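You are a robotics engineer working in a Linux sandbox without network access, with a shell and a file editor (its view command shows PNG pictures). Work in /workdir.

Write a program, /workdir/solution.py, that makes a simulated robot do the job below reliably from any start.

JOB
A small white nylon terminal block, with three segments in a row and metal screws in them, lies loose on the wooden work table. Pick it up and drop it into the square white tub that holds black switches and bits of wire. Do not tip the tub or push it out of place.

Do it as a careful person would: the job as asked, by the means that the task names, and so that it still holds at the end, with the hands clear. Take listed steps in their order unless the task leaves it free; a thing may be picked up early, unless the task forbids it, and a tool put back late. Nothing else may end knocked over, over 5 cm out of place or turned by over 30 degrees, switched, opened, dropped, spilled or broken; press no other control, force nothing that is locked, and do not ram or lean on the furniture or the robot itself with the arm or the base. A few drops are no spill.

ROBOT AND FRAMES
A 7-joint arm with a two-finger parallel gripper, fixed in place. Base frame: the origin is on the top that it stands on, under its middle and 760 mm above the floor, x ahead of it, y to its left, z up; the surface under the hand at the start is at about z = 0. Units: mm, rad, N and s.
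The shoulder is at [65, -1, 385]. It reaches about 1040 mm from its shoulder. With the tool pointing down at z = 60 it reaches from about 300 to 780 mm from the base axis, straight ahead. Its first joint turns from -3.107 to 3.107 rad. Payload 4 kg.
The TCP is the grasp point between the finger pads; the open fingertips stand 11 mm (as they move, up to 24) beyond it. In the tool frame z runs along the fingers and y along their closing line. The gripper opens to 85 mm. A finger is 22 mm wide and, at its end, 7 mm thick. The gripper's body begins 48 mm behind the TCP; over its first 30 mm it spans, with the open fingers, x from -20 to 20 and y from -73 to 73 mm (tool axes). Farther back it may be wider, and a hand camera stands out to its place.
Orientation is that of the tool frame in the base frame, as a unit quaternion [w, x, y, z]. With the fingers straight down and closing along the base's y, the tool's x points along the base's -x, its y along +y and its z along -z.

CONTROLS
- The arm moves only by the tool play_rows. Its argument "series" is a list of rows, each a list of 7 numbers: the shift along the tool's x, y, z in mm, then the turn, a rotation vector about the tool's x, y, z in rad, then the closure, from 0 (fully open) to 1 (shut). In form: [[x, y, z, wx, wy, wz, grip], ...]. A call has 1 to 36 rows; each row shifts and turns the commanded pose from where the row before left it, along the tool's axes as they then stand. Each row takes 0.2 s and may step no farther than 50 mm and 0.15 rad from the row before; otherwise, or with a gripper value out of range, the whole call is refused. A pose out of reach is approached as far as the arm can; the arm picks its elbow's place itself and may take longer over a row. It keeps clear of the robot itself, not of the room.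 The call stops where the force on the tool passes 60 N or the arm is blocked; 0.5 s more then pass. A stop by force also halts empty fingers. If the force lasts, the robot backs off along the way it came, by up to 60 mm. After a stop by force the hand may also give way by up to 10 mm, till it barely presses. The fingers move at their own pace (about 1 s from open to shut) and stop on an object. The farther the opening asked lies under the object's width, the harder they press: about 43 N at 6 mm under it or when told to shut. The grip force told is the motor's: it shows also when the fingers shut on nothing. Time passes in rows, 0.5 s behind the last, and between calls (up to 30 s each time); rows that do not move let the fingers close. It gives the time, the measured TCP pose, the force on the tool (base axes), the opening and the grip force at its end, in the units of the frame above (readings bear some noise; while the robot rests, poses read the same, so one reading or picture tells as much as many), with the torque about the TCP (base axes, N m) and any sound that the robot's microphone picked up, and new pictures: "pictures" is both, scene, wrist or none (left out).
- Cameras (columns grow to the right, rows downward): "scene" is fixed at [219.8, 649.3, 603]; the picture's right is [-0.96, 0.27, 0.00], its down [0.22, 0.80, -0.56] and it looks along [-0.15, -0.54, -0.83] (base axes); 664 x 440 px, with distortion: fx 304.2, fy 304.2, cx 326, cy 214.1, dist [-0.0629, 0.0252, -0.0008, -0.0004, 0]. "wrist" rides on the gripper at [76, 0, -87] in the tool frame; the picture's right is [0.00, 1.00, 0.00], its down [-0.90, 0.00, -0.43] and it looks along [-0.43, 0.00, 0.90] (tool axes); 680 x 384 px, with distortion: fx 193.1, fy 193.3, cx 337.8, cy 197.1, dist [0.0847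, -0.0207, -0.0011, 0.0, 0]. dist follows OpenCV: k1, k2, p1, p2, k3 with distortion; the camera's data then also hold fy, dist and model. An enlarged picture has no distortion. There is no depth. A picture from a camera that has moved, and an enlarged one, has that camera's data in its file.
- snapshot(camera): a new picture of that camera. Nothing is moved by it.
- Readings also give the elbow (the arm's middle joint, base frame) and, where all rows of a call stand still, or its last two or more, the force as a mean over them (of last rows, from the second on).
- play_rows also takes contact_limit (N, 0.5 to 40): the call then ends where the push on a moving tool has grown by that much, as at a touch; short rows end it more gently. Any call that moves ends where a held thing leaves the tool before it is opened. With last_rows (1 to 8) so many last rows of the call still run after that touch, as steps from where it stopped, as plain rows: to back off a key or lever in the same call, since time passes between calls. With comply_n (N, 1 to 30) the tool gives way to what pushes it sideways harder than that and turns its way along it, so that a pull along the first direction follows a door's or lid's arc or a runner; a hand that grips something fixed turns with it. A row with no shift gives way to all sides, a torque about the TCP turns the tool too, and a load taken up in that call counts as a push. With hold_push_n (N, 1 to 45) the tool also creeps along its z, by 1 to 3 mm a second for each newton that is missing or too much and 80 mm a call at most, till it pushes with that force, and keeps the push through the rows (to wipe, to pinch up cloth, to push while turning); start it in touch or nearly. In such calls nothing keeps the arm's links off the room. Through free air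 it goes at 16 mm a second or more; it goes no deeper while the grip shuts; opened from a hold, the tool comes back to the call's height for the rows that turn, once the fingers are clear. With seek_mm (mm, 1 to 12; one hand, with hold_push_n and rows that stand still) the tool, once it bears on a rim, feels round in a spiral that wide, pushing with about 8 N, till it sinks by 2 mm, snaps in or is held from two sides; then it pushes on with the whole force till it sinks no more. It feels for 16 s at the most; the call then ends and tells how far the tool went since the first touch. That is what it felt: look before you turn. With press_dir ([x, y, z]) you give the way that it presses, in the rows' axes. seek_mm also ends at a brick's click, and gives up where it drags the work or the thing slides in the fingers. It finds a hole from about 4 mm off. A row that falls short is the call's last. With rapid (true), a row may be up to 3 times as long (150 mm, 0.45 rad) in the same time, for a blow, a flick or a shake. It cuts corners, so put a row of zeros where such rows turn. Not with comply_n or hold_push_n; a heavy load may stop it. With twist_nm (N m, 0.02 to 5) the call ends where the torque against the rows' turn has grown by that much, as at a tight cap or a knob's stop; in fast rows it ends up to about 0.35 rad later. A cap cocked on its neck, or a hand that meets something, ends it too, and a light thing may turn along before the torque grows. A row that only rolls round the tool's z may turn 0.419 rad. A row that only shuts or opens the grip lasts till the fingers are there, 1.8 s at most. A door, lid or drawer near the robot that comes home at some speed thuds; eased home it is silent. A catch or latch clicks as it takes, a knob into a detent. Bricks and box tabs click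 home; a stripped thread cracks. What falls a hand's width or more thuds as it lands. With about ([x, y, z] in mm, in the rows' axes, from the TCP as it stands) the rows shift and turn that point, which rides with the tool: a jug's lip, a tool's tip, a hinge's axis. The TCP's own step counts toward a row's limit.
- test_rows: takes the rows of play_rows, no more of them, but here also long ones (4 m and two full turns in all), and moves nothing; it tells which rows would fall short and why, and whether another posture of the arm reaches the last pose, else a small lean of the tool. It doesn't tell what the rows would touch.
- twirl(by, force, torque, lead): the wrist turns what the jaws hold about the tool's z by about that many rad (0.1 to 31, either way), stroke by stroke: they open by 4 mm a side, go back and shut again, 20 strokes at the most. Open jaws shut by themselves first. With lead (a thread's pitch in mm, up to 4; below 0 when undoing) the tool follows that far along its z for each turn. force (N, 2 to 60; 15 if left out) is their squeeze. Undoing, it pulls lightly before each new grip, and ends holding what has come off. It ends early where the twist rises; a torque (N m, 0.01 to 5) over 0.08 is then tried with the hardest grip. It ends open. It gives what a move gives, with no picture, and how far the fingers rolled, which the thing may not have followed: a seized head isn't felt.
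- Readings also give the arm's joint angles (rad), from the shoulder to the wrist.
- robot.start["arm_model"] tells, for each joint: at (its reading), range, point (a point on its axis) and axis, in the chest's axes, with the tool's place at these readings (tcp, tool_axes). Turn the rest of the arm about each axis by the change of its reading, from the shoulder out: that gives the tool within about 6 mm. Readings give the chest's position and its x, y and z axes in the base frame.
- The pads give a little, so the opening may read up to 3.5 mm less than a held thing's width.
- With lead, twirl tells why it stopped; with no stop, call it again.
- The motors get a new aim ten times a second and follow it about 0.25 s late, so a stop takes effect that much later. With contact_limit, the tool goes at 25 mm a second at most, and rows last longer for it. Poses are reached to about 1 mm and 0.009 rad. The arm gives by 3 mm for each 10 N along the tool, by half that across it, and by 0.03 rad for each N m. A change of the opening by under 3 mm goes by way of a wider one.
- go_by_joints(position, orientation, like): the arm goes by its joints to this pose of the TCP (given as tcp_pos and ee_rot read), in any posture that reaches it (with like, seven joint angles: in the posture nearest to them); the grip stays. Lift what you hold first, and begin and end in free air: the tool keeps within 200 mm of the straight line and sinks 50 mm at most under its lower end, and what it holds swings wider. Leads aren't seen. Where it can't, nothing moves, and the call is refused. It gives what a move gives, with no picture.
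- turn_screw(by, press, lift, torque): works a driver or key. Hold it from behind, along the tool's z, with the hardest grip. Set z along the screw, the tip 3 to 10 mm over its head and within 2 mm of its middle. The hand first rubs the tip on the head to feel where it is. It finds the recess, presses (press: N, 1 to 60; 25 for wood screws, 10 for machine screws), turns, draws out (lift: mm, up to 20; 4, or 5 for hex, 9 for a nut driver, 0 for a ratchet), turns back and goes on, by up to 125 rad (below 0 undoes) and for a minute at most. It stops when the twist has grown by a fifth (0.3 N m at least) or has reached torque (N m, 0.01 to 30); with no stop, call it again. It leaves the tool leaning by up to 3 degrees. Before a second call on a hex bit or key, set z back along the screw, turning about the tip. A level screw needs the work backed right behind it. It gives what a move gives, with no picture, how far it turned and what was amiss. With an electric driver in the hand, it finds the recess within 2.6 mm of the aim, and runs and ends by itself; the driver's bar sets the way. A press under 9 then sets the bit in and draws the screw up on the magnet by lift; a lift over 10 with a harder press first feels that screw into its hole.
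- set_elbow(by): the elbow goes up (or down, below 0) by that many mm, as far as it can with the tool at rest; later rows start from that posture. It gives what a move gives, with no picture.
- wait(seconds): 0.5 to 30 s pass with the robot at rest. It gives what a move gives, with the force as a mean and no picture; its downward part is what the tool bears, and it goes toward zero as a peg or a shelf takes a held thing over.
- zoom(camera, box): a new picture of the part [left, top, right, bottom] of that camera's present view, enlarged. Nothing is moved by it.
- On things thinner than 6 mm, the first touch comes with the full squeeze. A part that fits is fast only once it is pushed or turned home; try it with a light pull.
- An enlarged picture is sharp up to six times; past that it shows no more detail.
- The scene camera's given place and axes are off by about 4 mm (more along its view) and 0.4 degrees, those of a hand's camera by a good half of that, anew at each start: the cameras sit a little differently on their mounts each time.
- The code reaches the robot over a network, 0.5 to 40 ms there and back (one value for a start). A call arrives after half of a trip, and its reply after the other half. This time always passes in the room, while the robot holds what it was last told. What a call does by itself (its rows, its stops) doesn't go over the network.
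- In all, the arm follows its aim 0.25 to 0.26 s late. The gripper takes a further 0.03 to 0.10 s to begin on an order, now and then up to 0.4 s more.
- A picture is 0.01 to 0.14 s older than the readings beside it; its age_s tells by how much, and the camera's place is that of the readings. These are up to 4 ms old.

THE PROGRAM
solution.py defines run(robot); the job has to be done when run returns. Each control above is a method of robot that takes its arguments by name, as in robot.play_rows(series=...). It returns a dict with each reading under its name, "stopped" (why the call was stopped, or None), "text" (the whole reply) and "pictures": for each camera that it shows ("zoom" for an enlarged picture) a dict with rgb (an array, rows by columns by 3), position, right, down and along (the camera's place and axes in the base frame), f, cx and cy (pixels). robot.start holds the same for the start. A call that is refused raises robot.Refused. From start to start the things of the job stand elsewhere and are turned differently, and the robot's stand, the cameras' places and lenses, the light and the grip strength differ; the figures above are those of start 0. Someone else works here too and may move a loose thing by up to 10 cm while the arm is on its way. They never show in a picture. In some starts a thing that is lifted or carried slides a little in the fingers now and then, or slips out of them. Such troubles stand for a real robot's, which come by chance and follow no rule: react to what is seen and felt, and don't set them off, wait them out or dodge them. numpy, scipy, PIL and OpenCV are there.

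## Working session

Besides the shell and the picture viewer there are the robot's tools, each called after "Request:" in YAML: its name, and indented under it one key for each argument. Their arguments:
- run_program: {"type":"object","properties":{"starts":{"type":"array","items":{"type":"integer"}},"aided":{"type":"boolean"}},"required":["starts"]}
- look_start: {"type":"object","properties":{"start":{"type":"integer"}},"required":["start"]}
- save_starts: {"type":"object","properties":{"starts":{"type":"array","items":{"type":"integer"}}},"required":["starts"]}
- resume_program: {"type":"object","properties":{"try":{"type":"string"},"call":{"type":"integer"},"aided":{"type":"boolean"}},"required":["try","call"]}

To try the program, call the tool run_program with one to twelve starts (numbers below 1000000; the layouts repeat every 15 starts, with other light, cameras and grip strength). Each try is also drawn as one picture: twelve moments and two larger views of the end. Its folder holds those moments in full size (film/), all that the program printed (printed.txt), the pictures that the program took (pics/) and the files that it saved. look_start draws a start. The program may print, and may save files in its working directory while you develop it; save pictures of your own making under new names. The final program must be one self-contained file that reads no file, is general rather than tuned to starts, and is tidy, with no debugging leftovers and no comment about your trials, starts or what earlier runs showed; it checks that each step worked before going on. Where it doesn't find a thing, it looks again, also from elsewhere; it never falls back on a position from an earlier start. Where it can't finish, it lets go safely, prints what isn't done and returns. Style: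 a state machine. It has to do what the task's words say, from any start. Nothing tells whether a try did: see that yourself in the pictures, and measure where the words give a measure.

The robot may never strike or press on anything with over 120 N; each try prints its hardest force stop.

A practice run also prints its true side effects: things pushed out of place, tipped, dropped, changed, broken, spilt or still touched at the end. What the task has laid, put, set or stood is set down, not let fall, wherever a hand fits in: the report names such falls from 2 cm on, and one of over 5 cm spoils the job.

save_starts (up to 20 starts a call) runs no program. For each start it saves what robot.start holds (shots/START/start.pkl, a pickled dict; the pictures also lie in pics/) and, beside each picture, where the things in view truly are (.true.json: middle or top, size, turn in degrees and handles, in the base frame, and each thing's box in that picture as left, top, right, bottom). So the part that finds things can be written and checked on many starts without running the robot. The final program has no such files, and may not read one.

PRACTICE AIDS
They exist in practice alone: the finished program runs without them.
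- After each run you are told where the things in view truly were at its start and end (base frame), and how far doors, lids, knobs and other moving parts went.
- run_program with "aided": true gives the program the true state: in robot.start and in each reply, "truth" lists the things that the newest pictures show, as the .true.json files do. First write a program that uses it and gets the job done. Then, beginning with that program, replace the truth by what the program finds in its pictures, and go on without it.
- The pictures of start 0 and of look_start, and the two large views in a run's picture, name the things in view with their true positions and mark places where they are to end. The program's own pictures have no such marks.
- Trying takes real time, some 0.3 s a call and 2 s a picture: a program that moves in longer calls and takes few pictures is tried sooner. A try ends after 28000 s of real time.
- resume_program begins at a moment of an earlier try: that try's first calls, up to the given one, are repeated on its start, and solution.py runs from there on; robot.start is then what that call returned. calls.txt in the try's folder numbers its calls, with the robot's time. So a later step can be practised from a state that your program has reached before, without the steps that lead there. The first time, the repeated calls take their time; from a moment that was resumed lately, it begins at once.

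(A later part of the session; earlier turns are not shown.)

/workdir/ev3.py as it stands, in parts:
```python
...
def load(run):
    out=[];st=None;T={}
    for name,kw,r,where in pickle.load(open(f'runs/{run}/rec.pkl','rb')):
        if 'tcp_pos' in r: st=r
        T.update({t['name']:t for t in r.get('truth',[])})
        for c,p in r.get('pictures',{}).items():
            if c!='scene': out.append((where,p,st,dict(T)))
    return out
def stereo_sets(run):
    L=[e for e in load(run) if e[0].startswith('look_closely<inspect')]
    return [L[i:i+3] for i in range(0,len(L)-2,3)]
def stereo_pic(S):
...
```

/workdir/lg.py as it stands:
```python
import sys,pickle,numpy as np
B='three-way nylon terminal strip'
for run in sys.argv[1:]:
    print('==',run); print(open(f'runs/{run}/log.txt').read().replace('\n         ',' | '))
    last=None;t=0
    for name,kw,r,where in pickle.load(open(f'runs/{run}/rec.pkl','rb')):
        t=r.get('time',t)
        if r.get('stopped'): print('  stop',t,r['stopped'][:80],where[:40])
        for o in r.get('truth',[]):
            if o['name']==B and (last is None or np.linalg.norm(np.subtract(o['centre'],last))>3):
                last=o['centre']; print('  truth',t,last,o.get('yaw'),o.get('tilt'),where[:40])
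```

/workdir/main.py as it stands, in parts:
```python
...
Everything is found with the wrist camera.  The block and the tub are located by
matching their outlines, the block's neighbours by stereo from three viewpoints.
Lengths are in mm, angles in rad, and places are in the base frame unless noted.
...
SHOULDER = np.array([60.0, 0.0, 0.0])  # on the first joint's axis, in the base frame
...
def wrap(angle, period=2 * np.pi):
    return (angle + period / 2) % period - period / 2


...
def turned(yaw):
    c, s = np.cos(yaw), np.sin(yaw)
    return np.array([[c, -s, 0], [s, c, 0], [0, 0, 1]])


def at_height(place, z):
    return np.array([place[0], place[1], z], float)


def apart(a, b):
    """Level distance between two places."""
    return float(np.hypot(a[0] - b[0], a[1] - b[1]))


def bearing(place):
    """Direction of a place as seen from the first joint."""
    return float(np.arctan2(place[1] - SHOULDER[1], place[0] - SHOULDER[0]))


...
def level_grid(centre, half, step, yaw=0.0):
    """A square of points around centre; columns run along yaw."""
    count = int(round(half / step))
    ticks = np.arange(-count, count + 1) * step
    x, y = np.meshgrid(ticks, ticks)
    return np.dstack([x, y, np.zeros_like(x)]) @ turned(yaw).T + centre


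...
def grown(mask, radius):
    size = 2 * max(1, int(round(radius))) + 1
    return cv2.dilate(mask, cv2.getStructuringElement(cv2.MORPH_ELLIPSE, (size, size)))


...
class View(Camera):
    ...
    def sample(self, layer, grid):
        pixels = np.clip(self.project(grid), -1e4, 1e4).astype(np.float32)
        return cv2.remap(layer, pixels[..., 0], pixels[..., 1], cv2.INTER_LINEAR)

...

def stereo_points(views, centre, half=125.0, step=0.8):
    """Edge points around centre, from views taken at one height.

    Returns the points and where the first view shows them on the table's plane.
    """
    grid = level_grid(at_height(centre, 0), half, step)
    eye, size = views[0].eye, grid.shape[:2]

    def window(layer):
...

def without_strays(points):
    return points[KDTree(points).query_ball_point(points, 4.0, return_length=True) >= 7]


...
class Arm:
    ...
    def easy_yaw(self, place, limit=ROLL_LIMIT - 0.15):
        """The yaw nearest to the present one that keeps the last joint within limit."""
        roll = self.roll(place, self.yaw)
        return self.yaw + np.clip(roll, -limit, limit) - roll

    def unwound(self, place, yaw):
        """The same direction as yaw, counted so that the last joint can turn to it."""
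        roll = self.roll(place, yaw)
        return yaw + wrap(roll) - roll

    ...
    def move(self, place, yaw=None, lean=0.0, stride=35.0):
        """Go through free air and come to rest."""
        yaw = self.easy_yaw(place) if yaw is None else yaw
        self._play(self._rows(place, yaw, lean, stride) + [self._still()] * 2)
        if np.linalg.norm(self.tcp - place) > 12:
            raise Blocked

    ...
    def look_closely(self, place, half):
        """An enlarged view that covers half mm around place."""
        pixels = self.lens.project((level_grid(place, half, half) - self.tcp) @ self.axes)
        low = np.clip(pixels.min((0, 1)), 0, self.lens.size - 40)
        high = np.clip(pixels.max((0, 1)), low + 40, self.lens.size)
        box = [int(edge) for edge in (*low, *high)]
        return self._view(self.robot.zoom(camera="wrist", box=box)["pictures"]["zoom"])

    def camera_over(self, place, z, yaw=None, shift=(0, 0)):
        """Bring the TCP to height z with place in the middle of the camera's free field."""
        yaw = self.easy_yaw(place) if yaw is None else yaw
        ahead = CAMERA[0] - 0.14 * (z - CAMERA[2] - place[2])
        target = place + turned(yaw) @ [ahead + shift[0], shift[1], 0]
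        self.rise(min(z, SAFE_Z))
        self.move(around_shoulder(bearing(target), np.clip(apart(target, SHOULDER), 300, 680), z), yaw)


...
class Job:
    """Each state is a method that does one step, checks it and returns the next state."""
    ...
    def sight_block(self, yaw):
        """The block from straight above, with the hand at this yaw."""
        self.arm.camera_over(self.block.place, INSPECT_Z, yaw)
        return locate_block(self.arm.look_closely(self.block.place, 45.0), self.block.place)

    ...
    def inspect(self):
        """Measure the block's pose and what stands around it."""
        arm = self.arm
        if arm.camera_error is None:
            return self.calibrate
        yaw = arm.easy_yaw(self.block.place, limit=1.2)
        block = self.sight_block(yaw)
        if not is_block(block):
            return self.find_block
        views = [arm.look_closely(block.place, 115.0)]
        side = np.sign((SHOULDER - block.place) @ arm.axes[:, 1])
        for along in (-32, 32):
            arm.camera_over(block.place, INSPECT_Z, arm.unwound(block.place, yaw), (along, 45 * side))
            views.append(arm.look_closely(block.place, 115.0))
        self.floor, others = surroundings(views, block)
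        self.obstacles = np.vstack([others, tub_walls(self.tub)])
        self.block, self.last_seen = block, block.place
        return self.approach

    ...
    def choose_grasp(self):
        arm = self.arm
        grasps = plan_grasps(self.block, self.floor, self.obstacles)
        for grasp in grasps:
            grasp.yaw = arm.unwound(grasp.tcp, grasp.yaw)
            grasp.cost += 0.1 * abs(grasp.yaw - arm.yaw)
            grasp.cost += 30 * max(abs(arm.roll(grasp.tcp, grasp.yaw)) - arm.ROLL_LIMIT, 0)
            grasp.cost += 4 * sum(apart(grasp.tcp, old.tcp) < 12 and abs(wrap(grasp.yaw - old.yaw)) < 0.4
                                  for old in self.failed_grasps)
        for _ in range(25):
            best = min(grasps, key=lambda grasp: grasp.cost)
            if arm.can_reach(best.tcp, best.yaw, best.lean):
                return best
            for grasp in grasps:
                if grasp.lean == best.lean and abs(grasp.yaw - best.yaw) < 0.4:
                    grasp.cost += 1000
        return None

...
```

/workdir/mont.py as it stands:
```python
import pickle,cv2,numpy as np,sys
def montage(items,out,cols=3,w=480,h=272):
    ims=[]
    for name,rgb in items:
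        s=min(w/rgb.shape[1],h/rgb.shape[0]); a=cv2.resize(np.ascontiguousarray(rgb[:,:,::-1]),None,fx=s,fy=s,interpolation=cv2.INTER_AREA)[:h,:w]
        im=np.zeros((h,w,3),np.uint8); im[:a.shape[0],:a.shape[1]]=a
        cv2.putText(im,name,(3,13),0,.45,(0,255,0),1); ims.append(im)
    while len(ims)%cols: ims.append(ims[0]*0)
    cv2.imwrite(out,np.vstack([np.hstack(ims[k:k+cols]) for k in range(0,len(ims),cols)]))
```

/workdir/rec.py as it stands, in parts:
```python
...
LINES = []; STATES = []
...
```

```bash
cd /workdir; python3 ev3.py 007_start16 007_start18 007_start29; python3 - <<'E'
import pickle
for name,kw,r,where in pickle.load(open('/workdir/runs/007_start16/rec.pkl','rb')):
    if r.get('stopped'): print(r['text'][:700]); print(r['force'],r['wrist_torque'])
    for o in r.get('truth',[]):
        if 'blue' in o['name'] and r.get('time',0)>25 and r.get('time',99)<50: print(r.get('time'),o['centre'],o['yaw'])
E
cp pics/a.png pics/b.png; python3 - <<'E'
from ev3 import *
L=[(w[:30],np.array(p['rgb'])) for w,p,st,T in load('007_start16')]
montage(L[5:11],'pics/a.png',3,480,400)
E
```

```text
25.5 [382.0, 629.0, 25.0] -135.0
27.6 [382.0, 629.0, 25.0] -135.0
33.1 [382.0, 629.0, 25.0] -135.0
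36.4 [382.0, 629.0, 25.0] -135.0
38.4 [382.0, 629.0, 25.0] -135.0
time: 41.3
tcp_pos: [321.2, 581.1, 67.2]
ee_rot: [-0.002, 0.839, -0.544, 0.001]
force: [0.5, 0.1, 0.7]
wrist_torque: [0.02, -0.02, -0.01]
finger_gap: 32.9
gripper_force: 0.3
joint angles: [1.477, 1.246, 0.813, 1.08, -0.862, 1.129, -1.84]
elbow: [105.5, 398.2, 511.4]
joints allow a turn about the tool's z of: [1.222, -5.76]
chest position: [0.0, 0.1, 384.9]
chest axes: [[1.0, 0.0, 0.0], [0.0, 1.0, 0.0], [0.0, 0.0, 1.0]]
stopped in row 11: the force on the tool changed by as much as was asked; the commanded pose now lies on the row's line, as far along as the tool got
[0.5, 0.1, 0.7] [0.02, -0.02, -0.01]
41.3 [382.0, 629.0, 25.0] -135.0
42.2 [382.0, 630.0, 25.0] -135.0
44.9 [382.0, 629.0, 25.0] -135.0
46.6 [382.0, 629.0, 25.0] -135.0
```

View /workdir/pics/b.png

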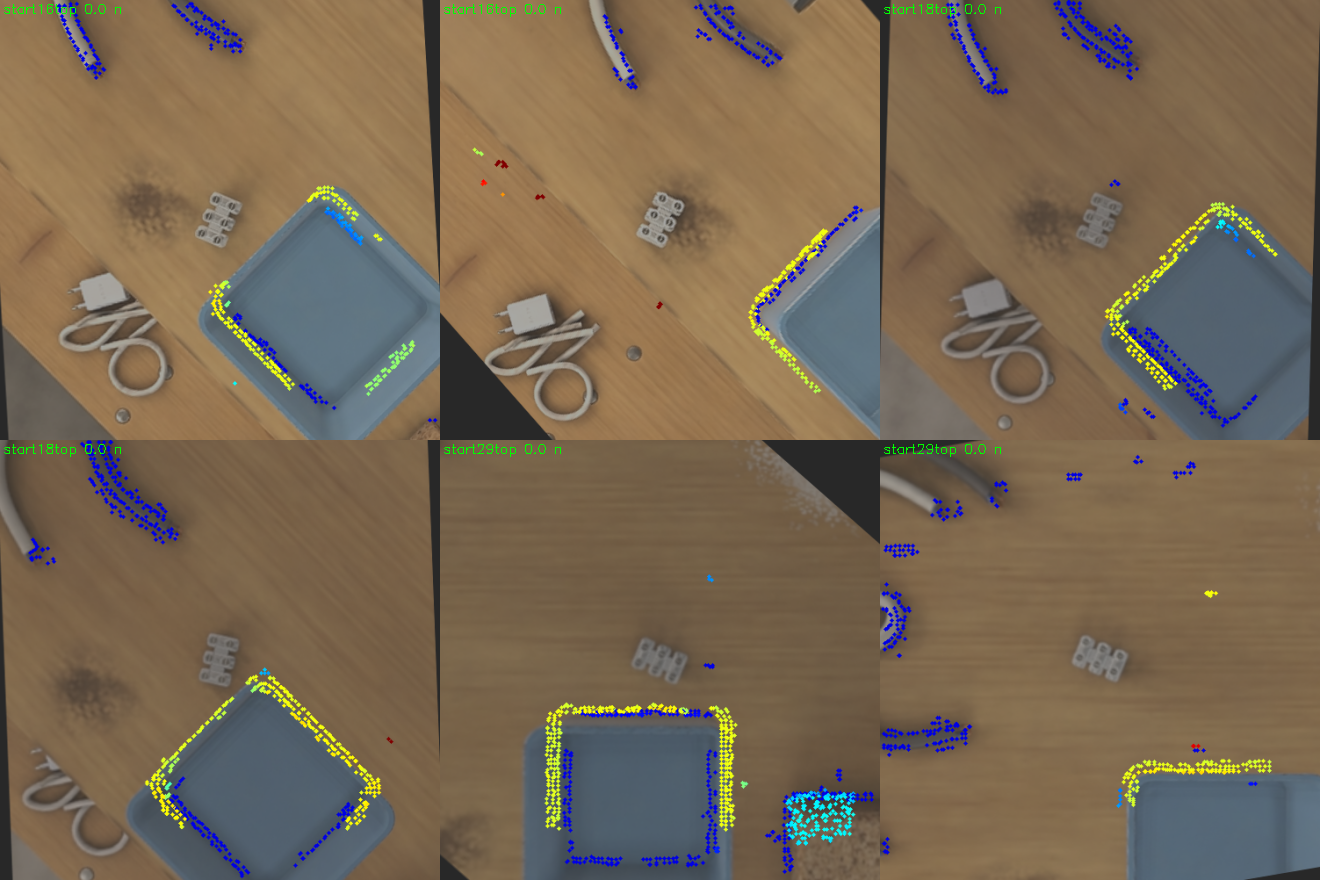

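View /workdir/pics/a.png

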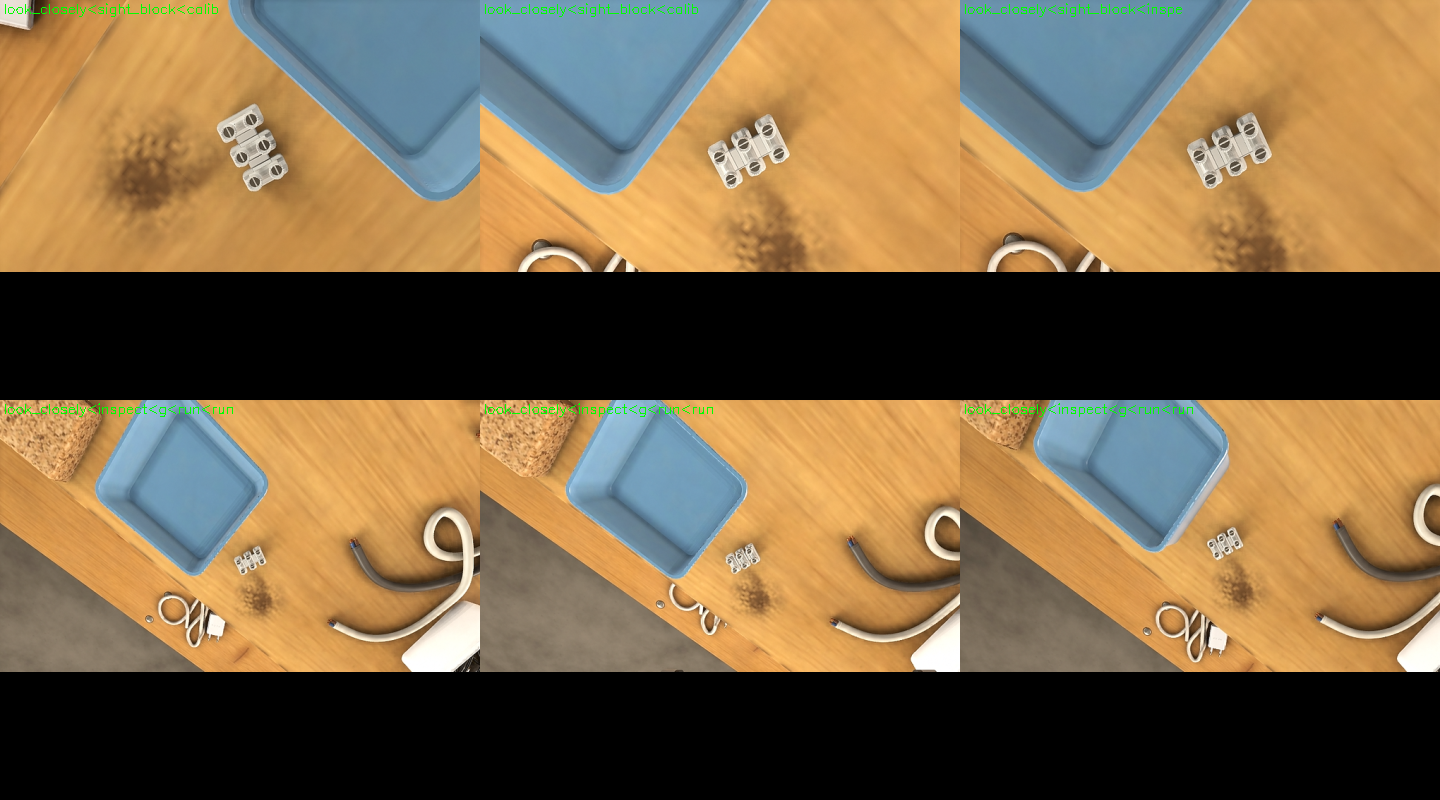

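```bash
cd /workdir; cp main.py main_v2.py; python3 - <<'E'
s=open('main.py').read()
def rep(a,b):
    global s
    assert s.count(a)==1,(s.count(a),a)
    s=s.replace(a,b)
def between(a,b,new):
    global s
    i=s.index(a); j=s.index(b,i); s=s[:i]+new+s[j:]
between('def stereo_points','def without_strays','''# Between views from one height, a point h above the table shifts on the table's plane
# by the baseline times its parallax, h / (camera height - h).
PARALLAXES = np.arange(-0.8, 0.8, 0.016)


def fine_detail(view, grid):
    colour = np.log(view.sample(view.rgb, grid) + 25)
    return cv2.GaussianBlur(colour, (0, 0), 0.8) - cv2.GaussianBlur(colour, (0, 0), 2.5)


def well_seen(view, grid):
    return 1 - grown(1 - view.sample(view.clear, grid), 7)


def mismatches(first, second, grid, step):
    """How unlike two views are around each point of the grid, for each parallax."""
    def amount(detail):
        return cv2.blur(np.abs(detail).sum(2), (7, 7))

    own, other, seen = fine_detail(first, grid), fine_detail(second, grid), well_seen(second, grid)
    strength, costs = amount(own), []
    for parallax in PARALLAXES:
        shift = np.c_[np.eye(2), (second.eye - first.eye)[:2] * parallax / step]
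        moved, valid = (cv2.warpAffine(layer, shift, grid.shape[:2]) for layer in (other, seen))
        costs.append(np.where(valid > 0.99, amount(own - moved) / (strength + amount(moved) + 0.01), 0.6))
    return np.array(costs, np.float32)


def triangulate(costs, grid, eye):
    """The best matching point behind each point of the grid, and its cost: 1 where unsure."""
    levels = np.arange(len(PARALLAXES))
    best = np.clip(costs.argmin(0), 1, levels[-2])
    before, least, after = (np.take_along_axis(costs, best[None] + k, 0)[0] for k in (-1, 0, 1))
    between = 0.5 * (before - after) / np.maximum(np.maximum(before, after) - least, 1e-6)
    points = eye + (grid - eye) / (1 + np.interp(best + between, levels, PARALLAXES))[..., None]
    rival = np.where(np.abs(levels[:, None, None] - best) > 4, costs, 1).min(0)
    sure = (least < 0.42) & (least < 0.85 * rival)
    table = sure & (np.abs(points[..., 2]) < 7)
    if table.sum() > 500:
        points[..., 2] -= np.median(points[table, 2])
    return points, np.where(sure, least, 1.0)


def stereo_points(views, centre):
    """Edge points around centre, and where the first view shows them on the table's plane.

    The other views stand in a ring around the first.  An edge looks different from its
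    two sides, so each one is taken from the two adjacent views that match it best.
    """
    step, first = 0.8, views[0]
    grid = level_grid(at_height(centre, 0), 125.0, step)
    costs = [mismatches(first, view, grid, step) for view in views[1:]]
    points, least = map(np.array, zip(*(triangulate((costs[k] + costs[k - 1]) / 2, grid, first.eye)
                                        for k in range(len(costs)))))
    points = np.take_along_axis(points, least.argmin(0)[None, ..., None], 0)[0]
    slope = np.hypot(*np.gradient(fine_detail(first, grid), axis=(0, 1))).sum(2)
    edge = (slope > 0.03) & (slope > 0.75 * ndimage.maximum_filter(slope, 5))
    sure = edge & (least.min(0) < 1) & (well_seen(first, grid) > 0.99)
    return points[sure], grid[sure]


''')
rep('''    def camera_over(self, place, z, yaw=None, shift=(0, 0)):''','''    def camera_over(self, place, z, yaw=None):''')
rep("turned(yaw) @ [ahead + shift[0], shift[1], 0]","ahead * turned(yaw)[:, 0]")
rep("np.clip(apart(target, SHOULDER), 300, 680)","np.clip(apart(target, SHOULDER), 320, 660)")
between('''        views = [arm.look_closely(block.place, 115.0)]''','''        self.floor, others''','''        views, middle, yaw = [arm.look_closely(block.place, 115.0)], arm.tcp, arm.yaw
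        for quarter in range(4):
            arm.move(middle + turned(yaw + quarter * np.pi / 2) @ [32, 32, 0], arm.unwound(middle, yaw))
            views.append(arm.look_closely(block.place, 115.0))
''')
rep('''        yaw = arm.easy_yaw(self.block.place, limit=1.2)
        block = self.sight_block(yaw)
''','''        block = self.sight_block(arm.easy_yaw(self.block.place, limit=1.2))
''')
rep('''abs(wrap(grasp.yaw - old.yaw)) < 0.4''','''abs(wrap(grasp.yaw - old.yaw, np.pi)) < 0.4''')
rep("by stereo from three viewpoints","by stereo from five viewpoints")
open('main.py','w').write(s)
E
sed -i 's/return \[L\[i:i+3\] for i in range(0,len(L)-2,3)\]/return [L[i:i+5] for i in range(0,len(L)-4,5)]/' ev3.py
cat main.py rec.py > solution.py; cat >> solution.py <<'E'

def _stop(self):
    LINES.append('dev: stop after inspect'); return None
Job.approach = _stop
E
```

```text
(no output)
```

Request:
run_program:
  starts: [16,31,46,61,44,59,33,22]
  aided: true

```text
start 16: the program ran to its end; ended at 31 s after 21 calls; force stops 0; side effects: none; picture: runs/008_start16/film.png
truly, at the start (base frame, mm): three-way nylon terminal strip middle [321.0, 581.0, 8.0], turned -67.0 degrees; white parts tub middle [209.0, 357.0, 34.0], turned -128.0 degrees; black three-way adapter middle [97.0, 328.0, 18.0], turned -123.0 degrees; black flat plug middle [119.0, 352.0, 7.0], turned -145.0 degrees; ochre wire middle [188.0, 359.0, 11.0]; white three-way adapter middle [123.0, 298.0, 17.0], turned -117.0 degrees; push switch middle [180.0, 347.0, 10.0], turned -103.0 degrees; thin black wire middle [220.0, 361.0, 17.0]; lever switch middle [203.0, 382.0, 9.0], turned 65.0 degrees; black extension lead middle [68.0, 319.0, 3.0]; rocker switch middle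 [205.0, 321.0, 9.0], turned -149.0 degrees; clear lamp flex middle [158.0, 276.0, 15.0]; neon indicator lamp middle [220.0, 325.0, 6.0], turned 92.0 degrees; translucent connector housing middle [172.0, 288.0, 5.0], turned -94.0 degrees; braided sleeving middle [135.0, 265.0, 6.0]; grey cord sleeve middle [108.0, 259.0, 5.0], turned -134.0 degrees
truly, at the end (base frame, mm): three-way nylon terminal strip middle [321.0, 581.0, 8.0], turned -67.0 degrees; white parts tub middle [209.0, 357.0, 34.0], turned -128.0 degrees; blue sorting tub middle [382.0, 629.0, 25.0], turned -135.0 degrees; stripped white cable end middle [251.0, 497.0, 3.0], turned 147.0 degrees; stripped grey cable end middle [330.0, 482.0, 4.0], turned 119.0 degrees; sanding block middle [456.0, 753.0, 15.0], turned -135.0 degrees; thick white cable middle [312.0, 390.0, 5.0]; thin tan wire middle [181.0, 380.0, 15.0]; thin black wire middle [220.0, 361.0, 17.0]; thick grey cable middle [345.0, 374.0, 7.0]; ochre wire middle [188.0, 359.0, 11.0]; stripped white cable end middle [409.0, 386.0, 3.0], turned 177.0 degrees; push switch middle [180.0, 347.0, 10.0], turned -103.0 degrees; thin red-brown wire middle [216.0, 326.0, 12.0]; rocker switch middle [205.0, 321.0, 9.0], turned -149.0 degrees; neon indicator lamp middle [220.0, 325.0, 6.0], turned 92.0 degrees
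dev: stop after inspect find_t find_b inspec calibr inspec

start 31: the program ran to its end; ended at 42 s after 25 calls; force stops 0; side effects: none; picture: runs/008_start31/film.png
truly, at the start (base frame, mm): three-way nylon terminal strip middle [321.0, 581.0, 8.0], turned -67.0 degrees; white parts tub middle [209.0, 357.0, 34.0], turned -128.0 degrees; dimmer slider middle [-35.0, 248.0, 34.0], slid to 18.4 (shut 0.0, open 40.0); black three-way adapter middle [97.0, 328.0, 18.0], turned -123.0 degrees; foot dimmer middle [-37.0, 222.0, 15.0], turned -176.0 degrees; black extension lead middle [68.0, 319.0, 3.0]; black flat plug middle [119.0, 352.0, 7.0], turned -145.0 degrees; white three-way adapter middle [123.0, 298.0, 17.0], turned -117.0 degrees; white lamp holder middle [98.0, 211.0, 19.0], turned 39.0 degrees; thin wired white flex middle [39.0, 184.0, 3.0]; push switch middle [180.0, 347.0, 10.0], turned -103.0 degrees; braided sleeving middle [135.0, 265.0, 6.0]; black trailing socket middle [42.0, 174.0, 8.0], turned 27.0 degrees; clear lamp flex middle [158.0, 276.0, 15.0]; short dimmer cord middle [57.0, 173.0, 8.0]
truly, at the end (base frame, mm): three-way nylon terminal strip middle [321.0, 581.0, 8.0], turned -67.0 degrees; white parts tub middle [209.0, 357.0, 34.0], turned -128.0 degrees; blue sorting tub middle [382.0, 629.0, 25.0], turned -135.0 degrees; stripped white cable end middle [251.0, 497.0, 3.0], turned 147.0 degrees; stripped grey cable end middle [330.0, 482.0, 4.0], turned 119.0 degrees; thick white cable middle [312.0, 390.0, 5.0]; sanding block middle [456.0, 753.0, 15.0], turned -135.0 degrees; thin tan wire middle [181.0, 380.0, 15.0]; thin black wire middle [220.0, 361.0, 17.0]; thick grey cable middle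 [345.0, 374.0, 7.0]; yellow wire middle [184.0, 359.0, 7.0]; push switch middle [180.0, 347.0, 10.0], turned -103.0 degrees; stripped white cable end middle [409.0, 386.0, 3.0], turned 177.0 degrees; thin red-brown wire middle [216.0, 326.0, 12.0]; black flat plug middle [119.0, 352.0, 7.0], turned -145.0 degrees; rocker switch middle [205.0, 321.0, 9.0], turned -149.0 degrees
truly, parts that move: dimmer slider slides from 0 (shut) to 40 (open) mm: 18.4 at the start, 18.4 to 18.4 on the way, 18.4 at the end
dev: stop after inspect find_t find_b inspec calibr inspec

start 46: the program ran to its end; ended at 32 s after 21 calls; force stops 0; side effects: none; picture: runs/008_start46/film.png
truly, at the start (base frame, mm): three-way nylon terminal strip middle [321.0, 581.0, 8.0], turned -67.0 degrees; white parts tub middle [209.0, 357.0, 34.0], turned -128.0 degrees; black three-way adapter middle [97.0, 328.0, 18.0], turned -123.0 degrees; black flat plug middle [119.0, 352.0, 7.0], turned -145.0 degrees; white three-way adapter middle [123.0, 298.0, 17.0], turned -117.0 degrees; black extension lead middle [68.0, 319.0, 3.0]; push switch middle [180.0, 347.0, 10.0], turned -103.0 degrees; lever switch middle [203.0, 382.0, 9.0], turned 65.0 degrees; thin black wire middle [220.0, 361.0, 17.0]; dimmer slider middle [-35.0, 248.0, 34.0], slid to 18.4 (shut 0.0, open 40.0); clear lamp flex middle [158.0, 276.0, 15.0]; rocker switch middle [205.0, 321.0, 9.0], turned -149.0 degrees; grey cord sleeve middle [108.0, 259.0, 5.0], turned -134.0 degrees; braided sleeving middle [135.0, 265.0, 6.0]; translucent connector housing middle [172.0, 288.0, 5.0], turned -94.0 degrees; white lamp holder middle [98.0, 211.0, 19.0], turned 39.0 degrees
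truly, at the end (base frame, mm): three-way nylon terminal strip middle [321.0, 581.0, 8.0], turned -67.0 degrees; white parts tub middle [209.0, 357.0, 34.0], turned -128.0 degrees; blue sorting tub middle [382.0, 629.0, 25.0], turned -135.0 degrees; stripped white cable end middle [251.0, 497.0, 3.0], turned 147.0 degrees; stripped grey cable end middle [330.0, 482.0, 4.0], turned 119.0 degrees; thick white cable middle [312.0, 390.0, 5.0]; sanding block middle [456.0, 753.0, 15.0], turned -135.0 degrees; thin tan wire middle [181.0, 380.0, 15.0]; thin black wire middle [220.0, 361.0, 17.0]; thick grey cable middle [345.0, 374.0, 7.0]; yellow wire middle [184.0, 359.0, 7.0]; push switch middle [180.0, 347.0, 10.0], turned -103.0 degrees; stripped white cable end middle [409.0, 386.0, 3.0], turned 177.0 degrees; thin red-brown wire middle [216.0, 326.0, 12.0]; black flat plug middle [119.0, 352.0, 7.0], turned -145.0 degrees; rocker switch middle [205.0, 321.0, 9.0], turned -149.0 degrees
truly, parts that move: dimmer slider slides from 0 (shut) to 40 (open) mm: 18.4 at the start, 18.4 to 18.4 on the way, 18.4 at the end
dev: stop after inspect find_t find_b inspec calibr inspec

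start 61: the program ran to its end; ended at 54 s after 31 calls; force stops 0; side effects: none; picture: runs/008_start61/film.png
truly, at the start (base frame, mm): three-way nylon terminal strip middle [321.0, 581.0, 8.0], turned -67.0 degrees; white parts tub middle [209.0, 357.0, 34.0], turned -128.0 degrees; dimmer slider middle [-35.0, 248.0, 34.0], slid to 18.4 (shut 0.0, open 40.0); black three-way adapter middle [97.0, 328.0, 18.0], turned -123.0 degrees; black extension lead middle [68.0, 319.0, 3.0]; foot dimmer middle [-37.0, 222.0, 15.0], turned -176.0 degrees; black flat plug middle [119.0, 352.0, 7.0], turned -145.0 degrees; white three-way adapter middle [123.0, 298.0, 17.0], turned -117.0 degrees; grey cord sleeve middle [108.0, 259.0, 5.0], turned -134.0 degrees; white lamp holder middle [98.0, 211.0, 19.0], turned 39.0 degrees; push switch middle [180.0, 347.0, 10.0], turned -103.0 degrees; insulating disc middle [193.0, 383.0, 13.0], turned -129.0 degrees; medium black terminal block middle [126.0, 256.0, 7.0], turned -133.0 degrees; ochre wire middle [188.0, 359.0, 11.0]; braided sleeving middle [135.0, 265.0, 6.0]; thin wired white flex middle [39.0, 184.0, 3.0]
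truly, at the end (base frame, mm): three-way nylon terminal strip middle [321.0, 581.0, 8.0], turned -67.0 degrees; white parts tub middle [209.0, 357.0, 34.0], turned -128.0 degrees; blue sorting tub middle [382.0, 629.0, 25.0], turned -135.0 degrees; stripped white cable end middle [251.0, 497.0, 3.0], turned 147.0 degrees; stripped grey cable end middle [330.0, 482.0, 4.0], turned 119.0 degrees; thick white cable middle [312.0, 390.0, 5.0]; insulating disc middle [193.0, 383.0, 13.0], turned -129.0 degrees; sanding block middle [456.0, 753.0, 15.0], turned -135.0 degrees; lever switch middle [203.0, 382.0, 9.0], turned 65.0 degrees; thin tan wire middle [181.0, 380.0, 15.0]; thin black wire middle [220.0, 361.0, 17.0]; thick grey cable middle [345.0, 374.0, 7.0]; ochre wire middle [188.0, 359.0, 11.0]; plug contact middle [213.0, 357.0, 4.0], turned -165.0 degrees; yellow wire middle [184.0, 359.0, 7.0]; push switch middle [180.0, 347.0, 10.0], turned -103.0 degrees
truly, parts that move: dimmer slider slides from 0 (shut) to 40 (open) mm: 18.4 at the start, 18.4 to 18.4 on the way, 18.4 at the end
dev: stop after inspect find_t get_cl find_t get_cl find_t get_cl find_t find_b inspec calibr inspec

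start 44: the program ran to its end; ended at 34 s after 21 calls; force stops 0; side effects: none; picture: runs/008_start44/film.png
truly, at the start (base frame, mm): three-way nylon terminal strip middle [726.0, 151.0, 8.0], turned -157.0 degrees; white parts tub middle [400.0, 154.0, 34.0], turned -173.0 degrees; blackened bulb middle [515.0, -203.0, 88.0], turned -180.0 degrees; brown batten lamp holder middle [515.0, -203.0, 33.0], turned 180.0 degrees; black charger middle [444.0, -192.0, 8.0], turned -5.0 degrees; plug-in night light middle [396.0, -200.0, 12.0], turned 3.0 degrees; red insulating tape middle [335.0, -205.0, 10.0], turned 180.0 degrees; frosted box lid middle [458.0, -70.0, 6.0], turned 175.0 degrees; green sorting tub middle [232.0, -192.0, 25.0], turned 180.0 degrees
truly, at the end (base frame, mm): three-way nylon terminal strip middle [726.0, 151.0, 8.0], turned -157.0 degrees; white parts tub middle [400.0, 154.0, 34.0], turned -173.0 degrees; stripped grey cable end middle [593.0, 27.0, 4.0], turned 132.0 degrees; blue sorting tub middle [715.0, 225.0, 25.0], turned 180.0 degrees; stripped grey cable end middle [574.0, 158.0, 4.0], turned 74.0 degrees; stripped white cable end middle [562.0, 34.0, 3.0], turned 132.0 degrees; thick grey cable middle [508.0, 70.0, 7.0]; thick white cable middle [497.0, 105.0, 5.0]; stripped white cable end middle [529.0, 224.0, 3.0], turned 102.0 degrees; sanding block middle [855.0, 260.0, 15.0], turned 180.0 degrees; thin black wire middle [411.0, 149.0, 17.0]; contacts drawer middle [1004.0, 68.0, 175.0], slid to 0.0 (shut 0.0, open 125.0); frosted box lid middle [458.0, -70.0, 6.0], turned 175.0 degrees; wire nuts drawer middle [1004.0, 68.0, 248.0], slid to 0.0 (shut 0.0, open 125.0); terminals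 drawer middle [1004.0, 165.0, 175.0], slid to 0.0 (shut 0.0, open 125.0); fuses drawer middle [1004.0, 165.0, 248.0], slid to -0.0 (shut 0.0, open 125.0)
truly, parts that move: contacts drawer slides from 0 (shut) to 125 (open) mm: 0 at the start, 0 to 0 on the way, 0 at the end; wire nuts drawer slides from 0 (shut) to 125 (open) mm: 0 at the start, 0 to 0 on the way, 0 at the end; plugs drawer slides from 0 (shut) to 125 (open) mm: 0 at the start, 0 to 0 on the way, 0 at the end; glands drawer slides from 0 (shut) to 125 (open) mm: 0 at the start, 0 to 0 on the way, 0 at the end; bolts drawer slides from 0 (shut) to 125 (open) mm: 0 at the start, 0 to 0 on the way, 0 at the end; washers drawer slides from 0 (shut) to 125 (open) mm: 0 at the start, 0 to 0 on the way, 0 at the end; roses drawer slides from 0 (shut) to 125 (open) mm: 0 at the start, 0 to 0 on the way, 0 at the end; terminals drawer slides from 0 (shut) to 125 (open) mm: 0 at the start, 0 to 0 on the way, 0 at the end
dev: stop after inspect find_t find_b inspec calibr inspec

start 59: the program ran to its end; ended at 35 s after 21 calls; force stops 0; side effects: none; picture: runs/008_start59/film.png
truly, at the start (base frame, mm): three-way nylon terminal strip middle [726.0, 151.0, 8.0], turned -157.0 degrees; white parts tub middle [400.0, 154.0, 34.0], turned -173.0 degrees; blackened bulb middle [515.0, -203.0, 88.0], turned -180.0 degrees; brown batten lamp holder middle [515.0, -203.0, 33.0], turned 180.0 degrees; black charger middle [444.0, -192.0, 8.0], turned -5.0 degrees; plug-in night light middle [396.0, -200.0, 12.0], turned 3.0 degrees; red insulating tape middle [335.0, -205.0, 10.0], turned 180.0 degrees; frosted box lid middle [458.0, -70.0, 6.0], turned 175.0 degrees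; green sorting tub middle [232.0, -192.0, 25.0], turned 180.0 degrees
truly, at the end (base frame, mm): three-way nylon terminal strip middle [726.0, 151.0, 8.0], turned -157.0 degrees; white parts tub middle [400.0, 154.0, 34.0], turned -173.0 degrees; stripped grey cable end middle [593.0, 27.0, 4.0], turned 132.0 degrees; stripped white cable end middle [562.0, 34.0, 3.0], turned 132.0 degrees; stripped grey cable end middle [574.0, 158.0, 4.0], turned 74.0 degrees; blue sorting tub middle [715.0, 225.0, 25.0], turned 180.0 degrees; thick grey cable middle [508.0, 70.0, 7.0]; thick white cable middle [497.0, 105.0, 5.0]; stripped white cable end middle [529.0, 224.0, 3.0], turned 102.0 degrees; sanding block middle [855.0, 260.0, 15.0], turned 180.0 degrees; thin black wire middle [411.0, 149.0, 17.0]; frosted box lid middle [458.0, -70.0, 6.0], turned 175.0 degrees; contacts drawer middle [1004.0, 68.0, 175.0], slid to 0.0 (shut 0.0, open 125.0); wire nuts drawer middle [1004.0, 68.0, 248.0], slid to 0.0 (shut 0.0, open 125.0); blackened bulb middle [515.0, -203.0, 88.0], turned -180.0 degrees; terminals drawer middle [1004.0, 165.0, 175.0], slid to 0.0 (shut 0.0, open 125.0)
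truly, parts that move: terminals drawer slides from 0 (shut) to 125 (open) mm: 0 at the start, 0 to 0 on the way, 0 at the end; fuses drawer slides from 0 (shut) to 125 (open) mm: -0 at the start, -0 to -0 on the way, -0 at the end; contacts drawer slides from 0 (shut) to 125 (open) mm: 0 at the start, 0 to 0 on the way, 0 at the end; wire nuts drawer slides from 0 (shut) to 125 (open) mm: 0 at the start, 0 to 0 on the way, 0 at the end; tape drawer slides from 0 (shut) to 125 (open) mm: 0 at the start, 0 to 0 on the way, 0 at the end; wood screws drawer slides from 0 (shut) to 125 (open) mm: 0 at the start, 0 to 0 on the way, 0 at the end; glands drawer slides from 0 (shut) to 125 (open) mm: 0 at the start, 0 to 0 on the way, 0 at the end; bolts drawer slides from 0 (shut) to 125 (open) mm: 0 at the start, 0 to 0 on the way, 0 at the end
dev: stop after inspect find_t find_b inspec calibr inspec

start 33: the program ran to its end; ended at 37 s after 23 calls; force stops 0; side effects: none; picture: runs/008_start33/film.png
truly, at the start (base frame, mm): three-way nylon terminal strip middle [276.0, 607.0, 8.0], turned -67.0 degrees; white parts tub middle [174.0, 392.0, 34.0], turned -128.0 degrees; dimmer slider middle [-70.0, 283.0, 34.0], slid to 18.4 (shut 0.0, open 40.0); foot dimmer middle [-72.0, 258.0, 15.0], turned -176.0 degrees; black three-way adapter middle [62.0, 363.0, 18.0], turned -123.0 degrees; black extension lead middle [33.0, 354.0, 3.0]; black flat plug middle [84.0, 387.0, 7.0], turned -145.0 degrees; white three-way adapter middle [88.0, 333.0, 17.0], turned -117.0 degrees; grey cord sleeve middle [73.0, 294.0, 5.0], turned -134.0 degrees; thin wired white flex middle [4.0, 219.0, 3.0]; white lamp holder middle [63.0, 246.0, 19.0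], turned 39.0 degrees; black trailing socket middle [7.0, 209.0, 8.0], turned 27.0 degrees; medium black terminal block middle [90.0, 292.0, 7.0], turned -133.0 degrees; short dimmer cord middle [22.0, 208.0, 8.0]; braided sleeving middle [100.0, 301.0, 6.0]; thin tan wire middle [146.0, 415.0, 15.0]
truly, at the end (base frame, mm): three-way nylon terminal strip middle [276.0, 607.0, 8.0], turned -67.0 degrees; white parts tub middle [174.0, 392.0, 34.0], turned -128.0 degrees; stripped white cable end middle [216.0, 532.0, 3.0], turned 147.0 degrees; blue sorting tub middle [346.0, 665.0, 25.0], turned -135.0 degrees; stripped grey cable end middle [294.0, 518.0, 4.0], turned 119.0 degrees; insulating disc middle [157.0, 419.0, 13.0], turned -129.0 degrees; lever switch middle [168.0, 417.0, 9.0], turned 65.0 degrees; thin tan wire middle [146.0, 415.0, 15.0]; thick white cable middle [277.0, 426.0, 5.0]; thin black wire middle [185.0, 396.0, 17.0]; ochre wire middle [152.0, 395.0, 11.0]; yellow wire middle [149.0, 394.0, 7.0]; thick grey cable middle [310.0, 409.0, 7.0]; sanding block middle [421.0, 789.0, 15.0], turned -135.0 degrees; push switch middle [145.0, 382.0, 10.0], turned -103.0 degrees; screw connector middle [205.0, 373.0, 5.0], turned -124.0 degrees
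truly, parts that move: dimmer slider slides from 0 (shut) to 40 (open) mm: 18.4 at the start, 18.4 to 18.4 on the way, 18.4 at the end
dev: stop after inspect find_t find_b inspec calibr inspec

start 22: the program ran to its end; ended at 32 s after 21 calls; force stops 0; side effects: none; picture: runs/008_start22/film.png
truly, at the start (base frame, mm): three-way nylon terminal strip middle [630.0, 168.0, 8.0], turned 99.0 degrees; white parts tub middle [400.0, 154.0, 34.0], turned -173.0 degrees; blackened bulb middle [515.0, -203.0, 88.0], turned 180.0 degrees; frosted box lid middle [458.0, -70.0, 6.0], turned 175.0 degrees; thick grey cable middle [509.0, 70.0, 7.0]; brown batten lamp holder middle [515.0, -203.0, 33.0], turned 180.0 degrees; thick white cable middle [497.0, 105.0, 5.0]; black charger middle [444.0, -193.0, 8.0], turned -5.0 degrees; plug contact middle [430.0, 123.0, 5.0], turned -172.0 degrees; screw connector middle [409.0, 118.0, 5.0], turned -169.0 degrees; thin black wire middle [411.0, 149.0, 17.0]; grey spade connector middle [417.0, 134.0, 4.0], turned -160.0 degrees; cream plug middle [349.0, 75.0, 7.0], turned -151.0 degrees; plug-in night light middle [396.0, -200.0, 12.0], turned 3.0 degrees; plug contact middle [427.0, 150.0, 4.0], turned -84.0 degrees; cream plug cover middle [328.0, 49.0, 9.0], turned -178.0 degrees
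truly, at the end (base frame, mm): three-way nylon terminal strip middle [630.0, 168.0, 8.0], turned 99.0 degrees; white parts tub middle [400.0, 154.0, 34.0], turned -173.0 degrees; stripped grey cable end middle [574.0, 158.0, 4.0], turned 74.0 degrees; stripped grey cable end middle [593.0, 27.0, 4.0], turned 132.0 degrees; stripped white cable end middle [562.0, 34.0, 3.0], turned 132.0 degrees; thick grey cable middle [509.0, 70.0, 7.0]; thick white cable middle [497.0, 105.0, 5.0]; stripped white cable end middle [529.0, 223.0, 3.0], turned 102.0 degrees; blue sorting tub middle [715.0, 225.0, 25.0], turned 180.0 degrees; plug contact middle [430.0, 123.0, 5.0], turned -172.0 degrees; thin black wire middle [411.0, 149.0, 17.0]; grey spade connector middle [417.0, 134.0, 4.0], turned -160.0 degrees; screw connector middle [409.0, 118.0, 5.0], turned -169.0 degrees; grey spade connector middle [403.0, 133.0, 4.0], turned 123.0 degrees; thin red-brown wire middle [383.0, 127.0, 12.0]; thin tan wire middle [397.0, 190.0, 15.0]
dev: stop after inspect find_t find_b inspec calibr inspec
```

```bash
cd /workdir; python3 lg.py 008_start61 008_start31; python3 - <<'E'
import pickle,numpy as np
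from main import *
for run in ('008_start61','008_start31'):
  for name,kw,r,where in pickle.load(open(f'/workdir/runs/{run}/rec.pkl','rb'))[:14]:
    if 'tcp_pos' in r and name!='snapshot': print(name,r['time'],r['tcp_pos'],'b%.2f'%bearing(r['tcp_pos']),np.round(r['joint angles'],2),r.get('stopped'),len(kw.get('series',[])),where[:45], [l for l in r.get('text','').split('\n') if 'short' in l])
E
python3 ev3.py 008_start16 008_start31 008_start46 008_start61 008_start44 008_start59 008_start33 008_start22
```

```text
== 008_start61
   0.0 find_tub gap 85.3
   4.9 get_clear gap 85.3
   4.9 find_tub gap 85.3
   9.4 get_clear gap 85.3
   9.4 find_tub gap 85.3
  14.5 get_clear gap 85.3
  14.5 find_tub gap 85.3 | locate_tub S([210. 356.] 52d s0 f0.60 r0.00)
  32.1 find_block gap 85.3 | locate_block S([321. 580.] 114d s0 f0.91 r0.36)
  35.2 inspect gap 85.3
  35.2 calibrate gap 85.3 | locate_block S([321. 580.] 114d s0 f0.89 r0.36) | locate_block S([321. 581.] 114d s0 f0.89 r0.35)
  43.3 inspect gap 85.3 | locate_block S([321. 580.] 114d s0 f0.89 r0.36) | surroundings 0.0 n732
dev: stop after inspect

  truth 0.0 [321.0, 581.0, 8.0] -67.0 0 
  stop 4.9 stopped in row 3: the arm was blocked (arm near the robot's body); the commanded _play<move<camera_over<survey<find_tub
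  stop 9.4 stopped in row 3: the arm was blocked (arm near the robot's body); the commanded _play<move<camera_over<survey<find_tub
  stop 14.5 stopped in row 3: the arm was blocked (arm near the robot's body); the commanded _play<move<camera_over<survey<find_tub
== 008_start31
   0.0 find_tub gap 85.0 | locate_tub S([209. 355.] 50d s0 f0.64 r0.00)
  19.5 find_block gap 85.0 | locate_block S([321. 579.] 114d s0 f0.92 r0.51)
  22.7 inspect gap 85.0
  22.7 calibrate gap 85.0 | locate_block S([321. 580.] 114d s0 f0.92 r0.39) | locate_block S([319. 582.] 112d s0 f0.92 r0.47)
  30.8 inspect gap 85.0 | locate_block S([321. 582.] 112d s0 f0.91 r0.44) | surroundings 0.0 n669
dev: stop after inspect

  truth 0.0 [321.0, 581.0, 8.0] -67.0 0 
start 0.0 [-107.1, 447.2, 317.0] b1.93 [ 1.66  0.51 -0.41  1.52  0.22  1.15  1.03] None 0  []
play_rows 4.9 [-106.7, 445.1, 315.0] b1.93 [ 1.67  0.51 -0.4   1.53  0.21  1.14  1.01] stopped in row 3: the arm was blocked (arm near the robot's body); the commanded pose is now the measured one 13 _play<move<camera_over<survey<find_tub []
play_rows 9.4 [-104.2, 441.9, 313.0] b1.93 [ 1.65  0.51 -0.43  1.55  0.22  1.14  0.94] stopped in row 3: the arm was blocked (arm near the robot's body); the commanded pose is now the measured one 12 _play<move<camera_over<survey<find_tub []
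play_rows 14.5 [-102.7, 438.3, 309.6] b1.93 [ 1.65  0.5  -0.41  1.57  0.22  1.12  0.88] stopped in row 3: the arm was blocked (arm near the robot's body); the commanded pose is now the measured one 12 _play<move<camera_over<survey<find_tub []
play_rows 21.1 [-79.6, 392.5, 279.9] b1.91 [ 1.57  0.44 -0.47  1.78  0.23  0.97  0.1 ] None 11 _play<move<camera_over<survey<find_tub []
play_rows 27.1 [166.0, 402.7, 280.2] b1.31 [ 1.11  0.41 -0.28  1.8   0.14  0.95  0.18] None 13 _play<move<camera_over<survey<find_tub []
play_rows 32.1 [208.8, 325.2, 280.8] b1.14 [ 0.92  0.29 -0.27  1.97  0.1   0.89  0.38] None 8 _play<move<camera_over<sight_tub<find_tub []
start 0.0 [-126.7, 442.0, 313.5] b1.97 [ 1.67  0.53 -0.48  1.52  0.26  1.15  0.95] None 0  []
play_rows 6.9 [-95.2, 387.0, 280.0] b1.95 [ 1.56  0.46 -0.54  1.78  0.28  0.98  0.05] None 12 _play<move<camera_over<survey<find_tub []
play_rows 13.8 [149.9, 406.0, 279.7] b1.35 [ 1.08  0.42 -0.36  1.79  0.17  0.96  0.15] None 13 _play<move<camera_over<survey<find_tub []
play_rows 19.5 [212.4, 322.4, 280.4] b1.13 [ 0.85  0.3  -0.35  1.98  0.14  0.89  0.39] None 9 _play<move<camera_over<sight_tub<find_tub []
play_rows 22.7 [273.7, 491.5, 280.2] b1.16 [ 1.    0.66 -0.27  1.36  0.18  1.14  0.18] None 11 _play<move<camera_over<survey<find_block []
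play_rows 25.8 [316.9, 543.0, 199.5] b1.13 [ 1.02  0.89 -0.22  1.17  0.19  1.1   0.22] None 8 _play<move<camera_over<sight_block<calibrate []
play_rows 30.8 [284.0, 582.1, 199.3] b1.20 [ 1.27  0.93  0.15  1.06 -0.13  1.16 -1.22] None 18 _play<move<camera_over<sight_block<calibrate []
```

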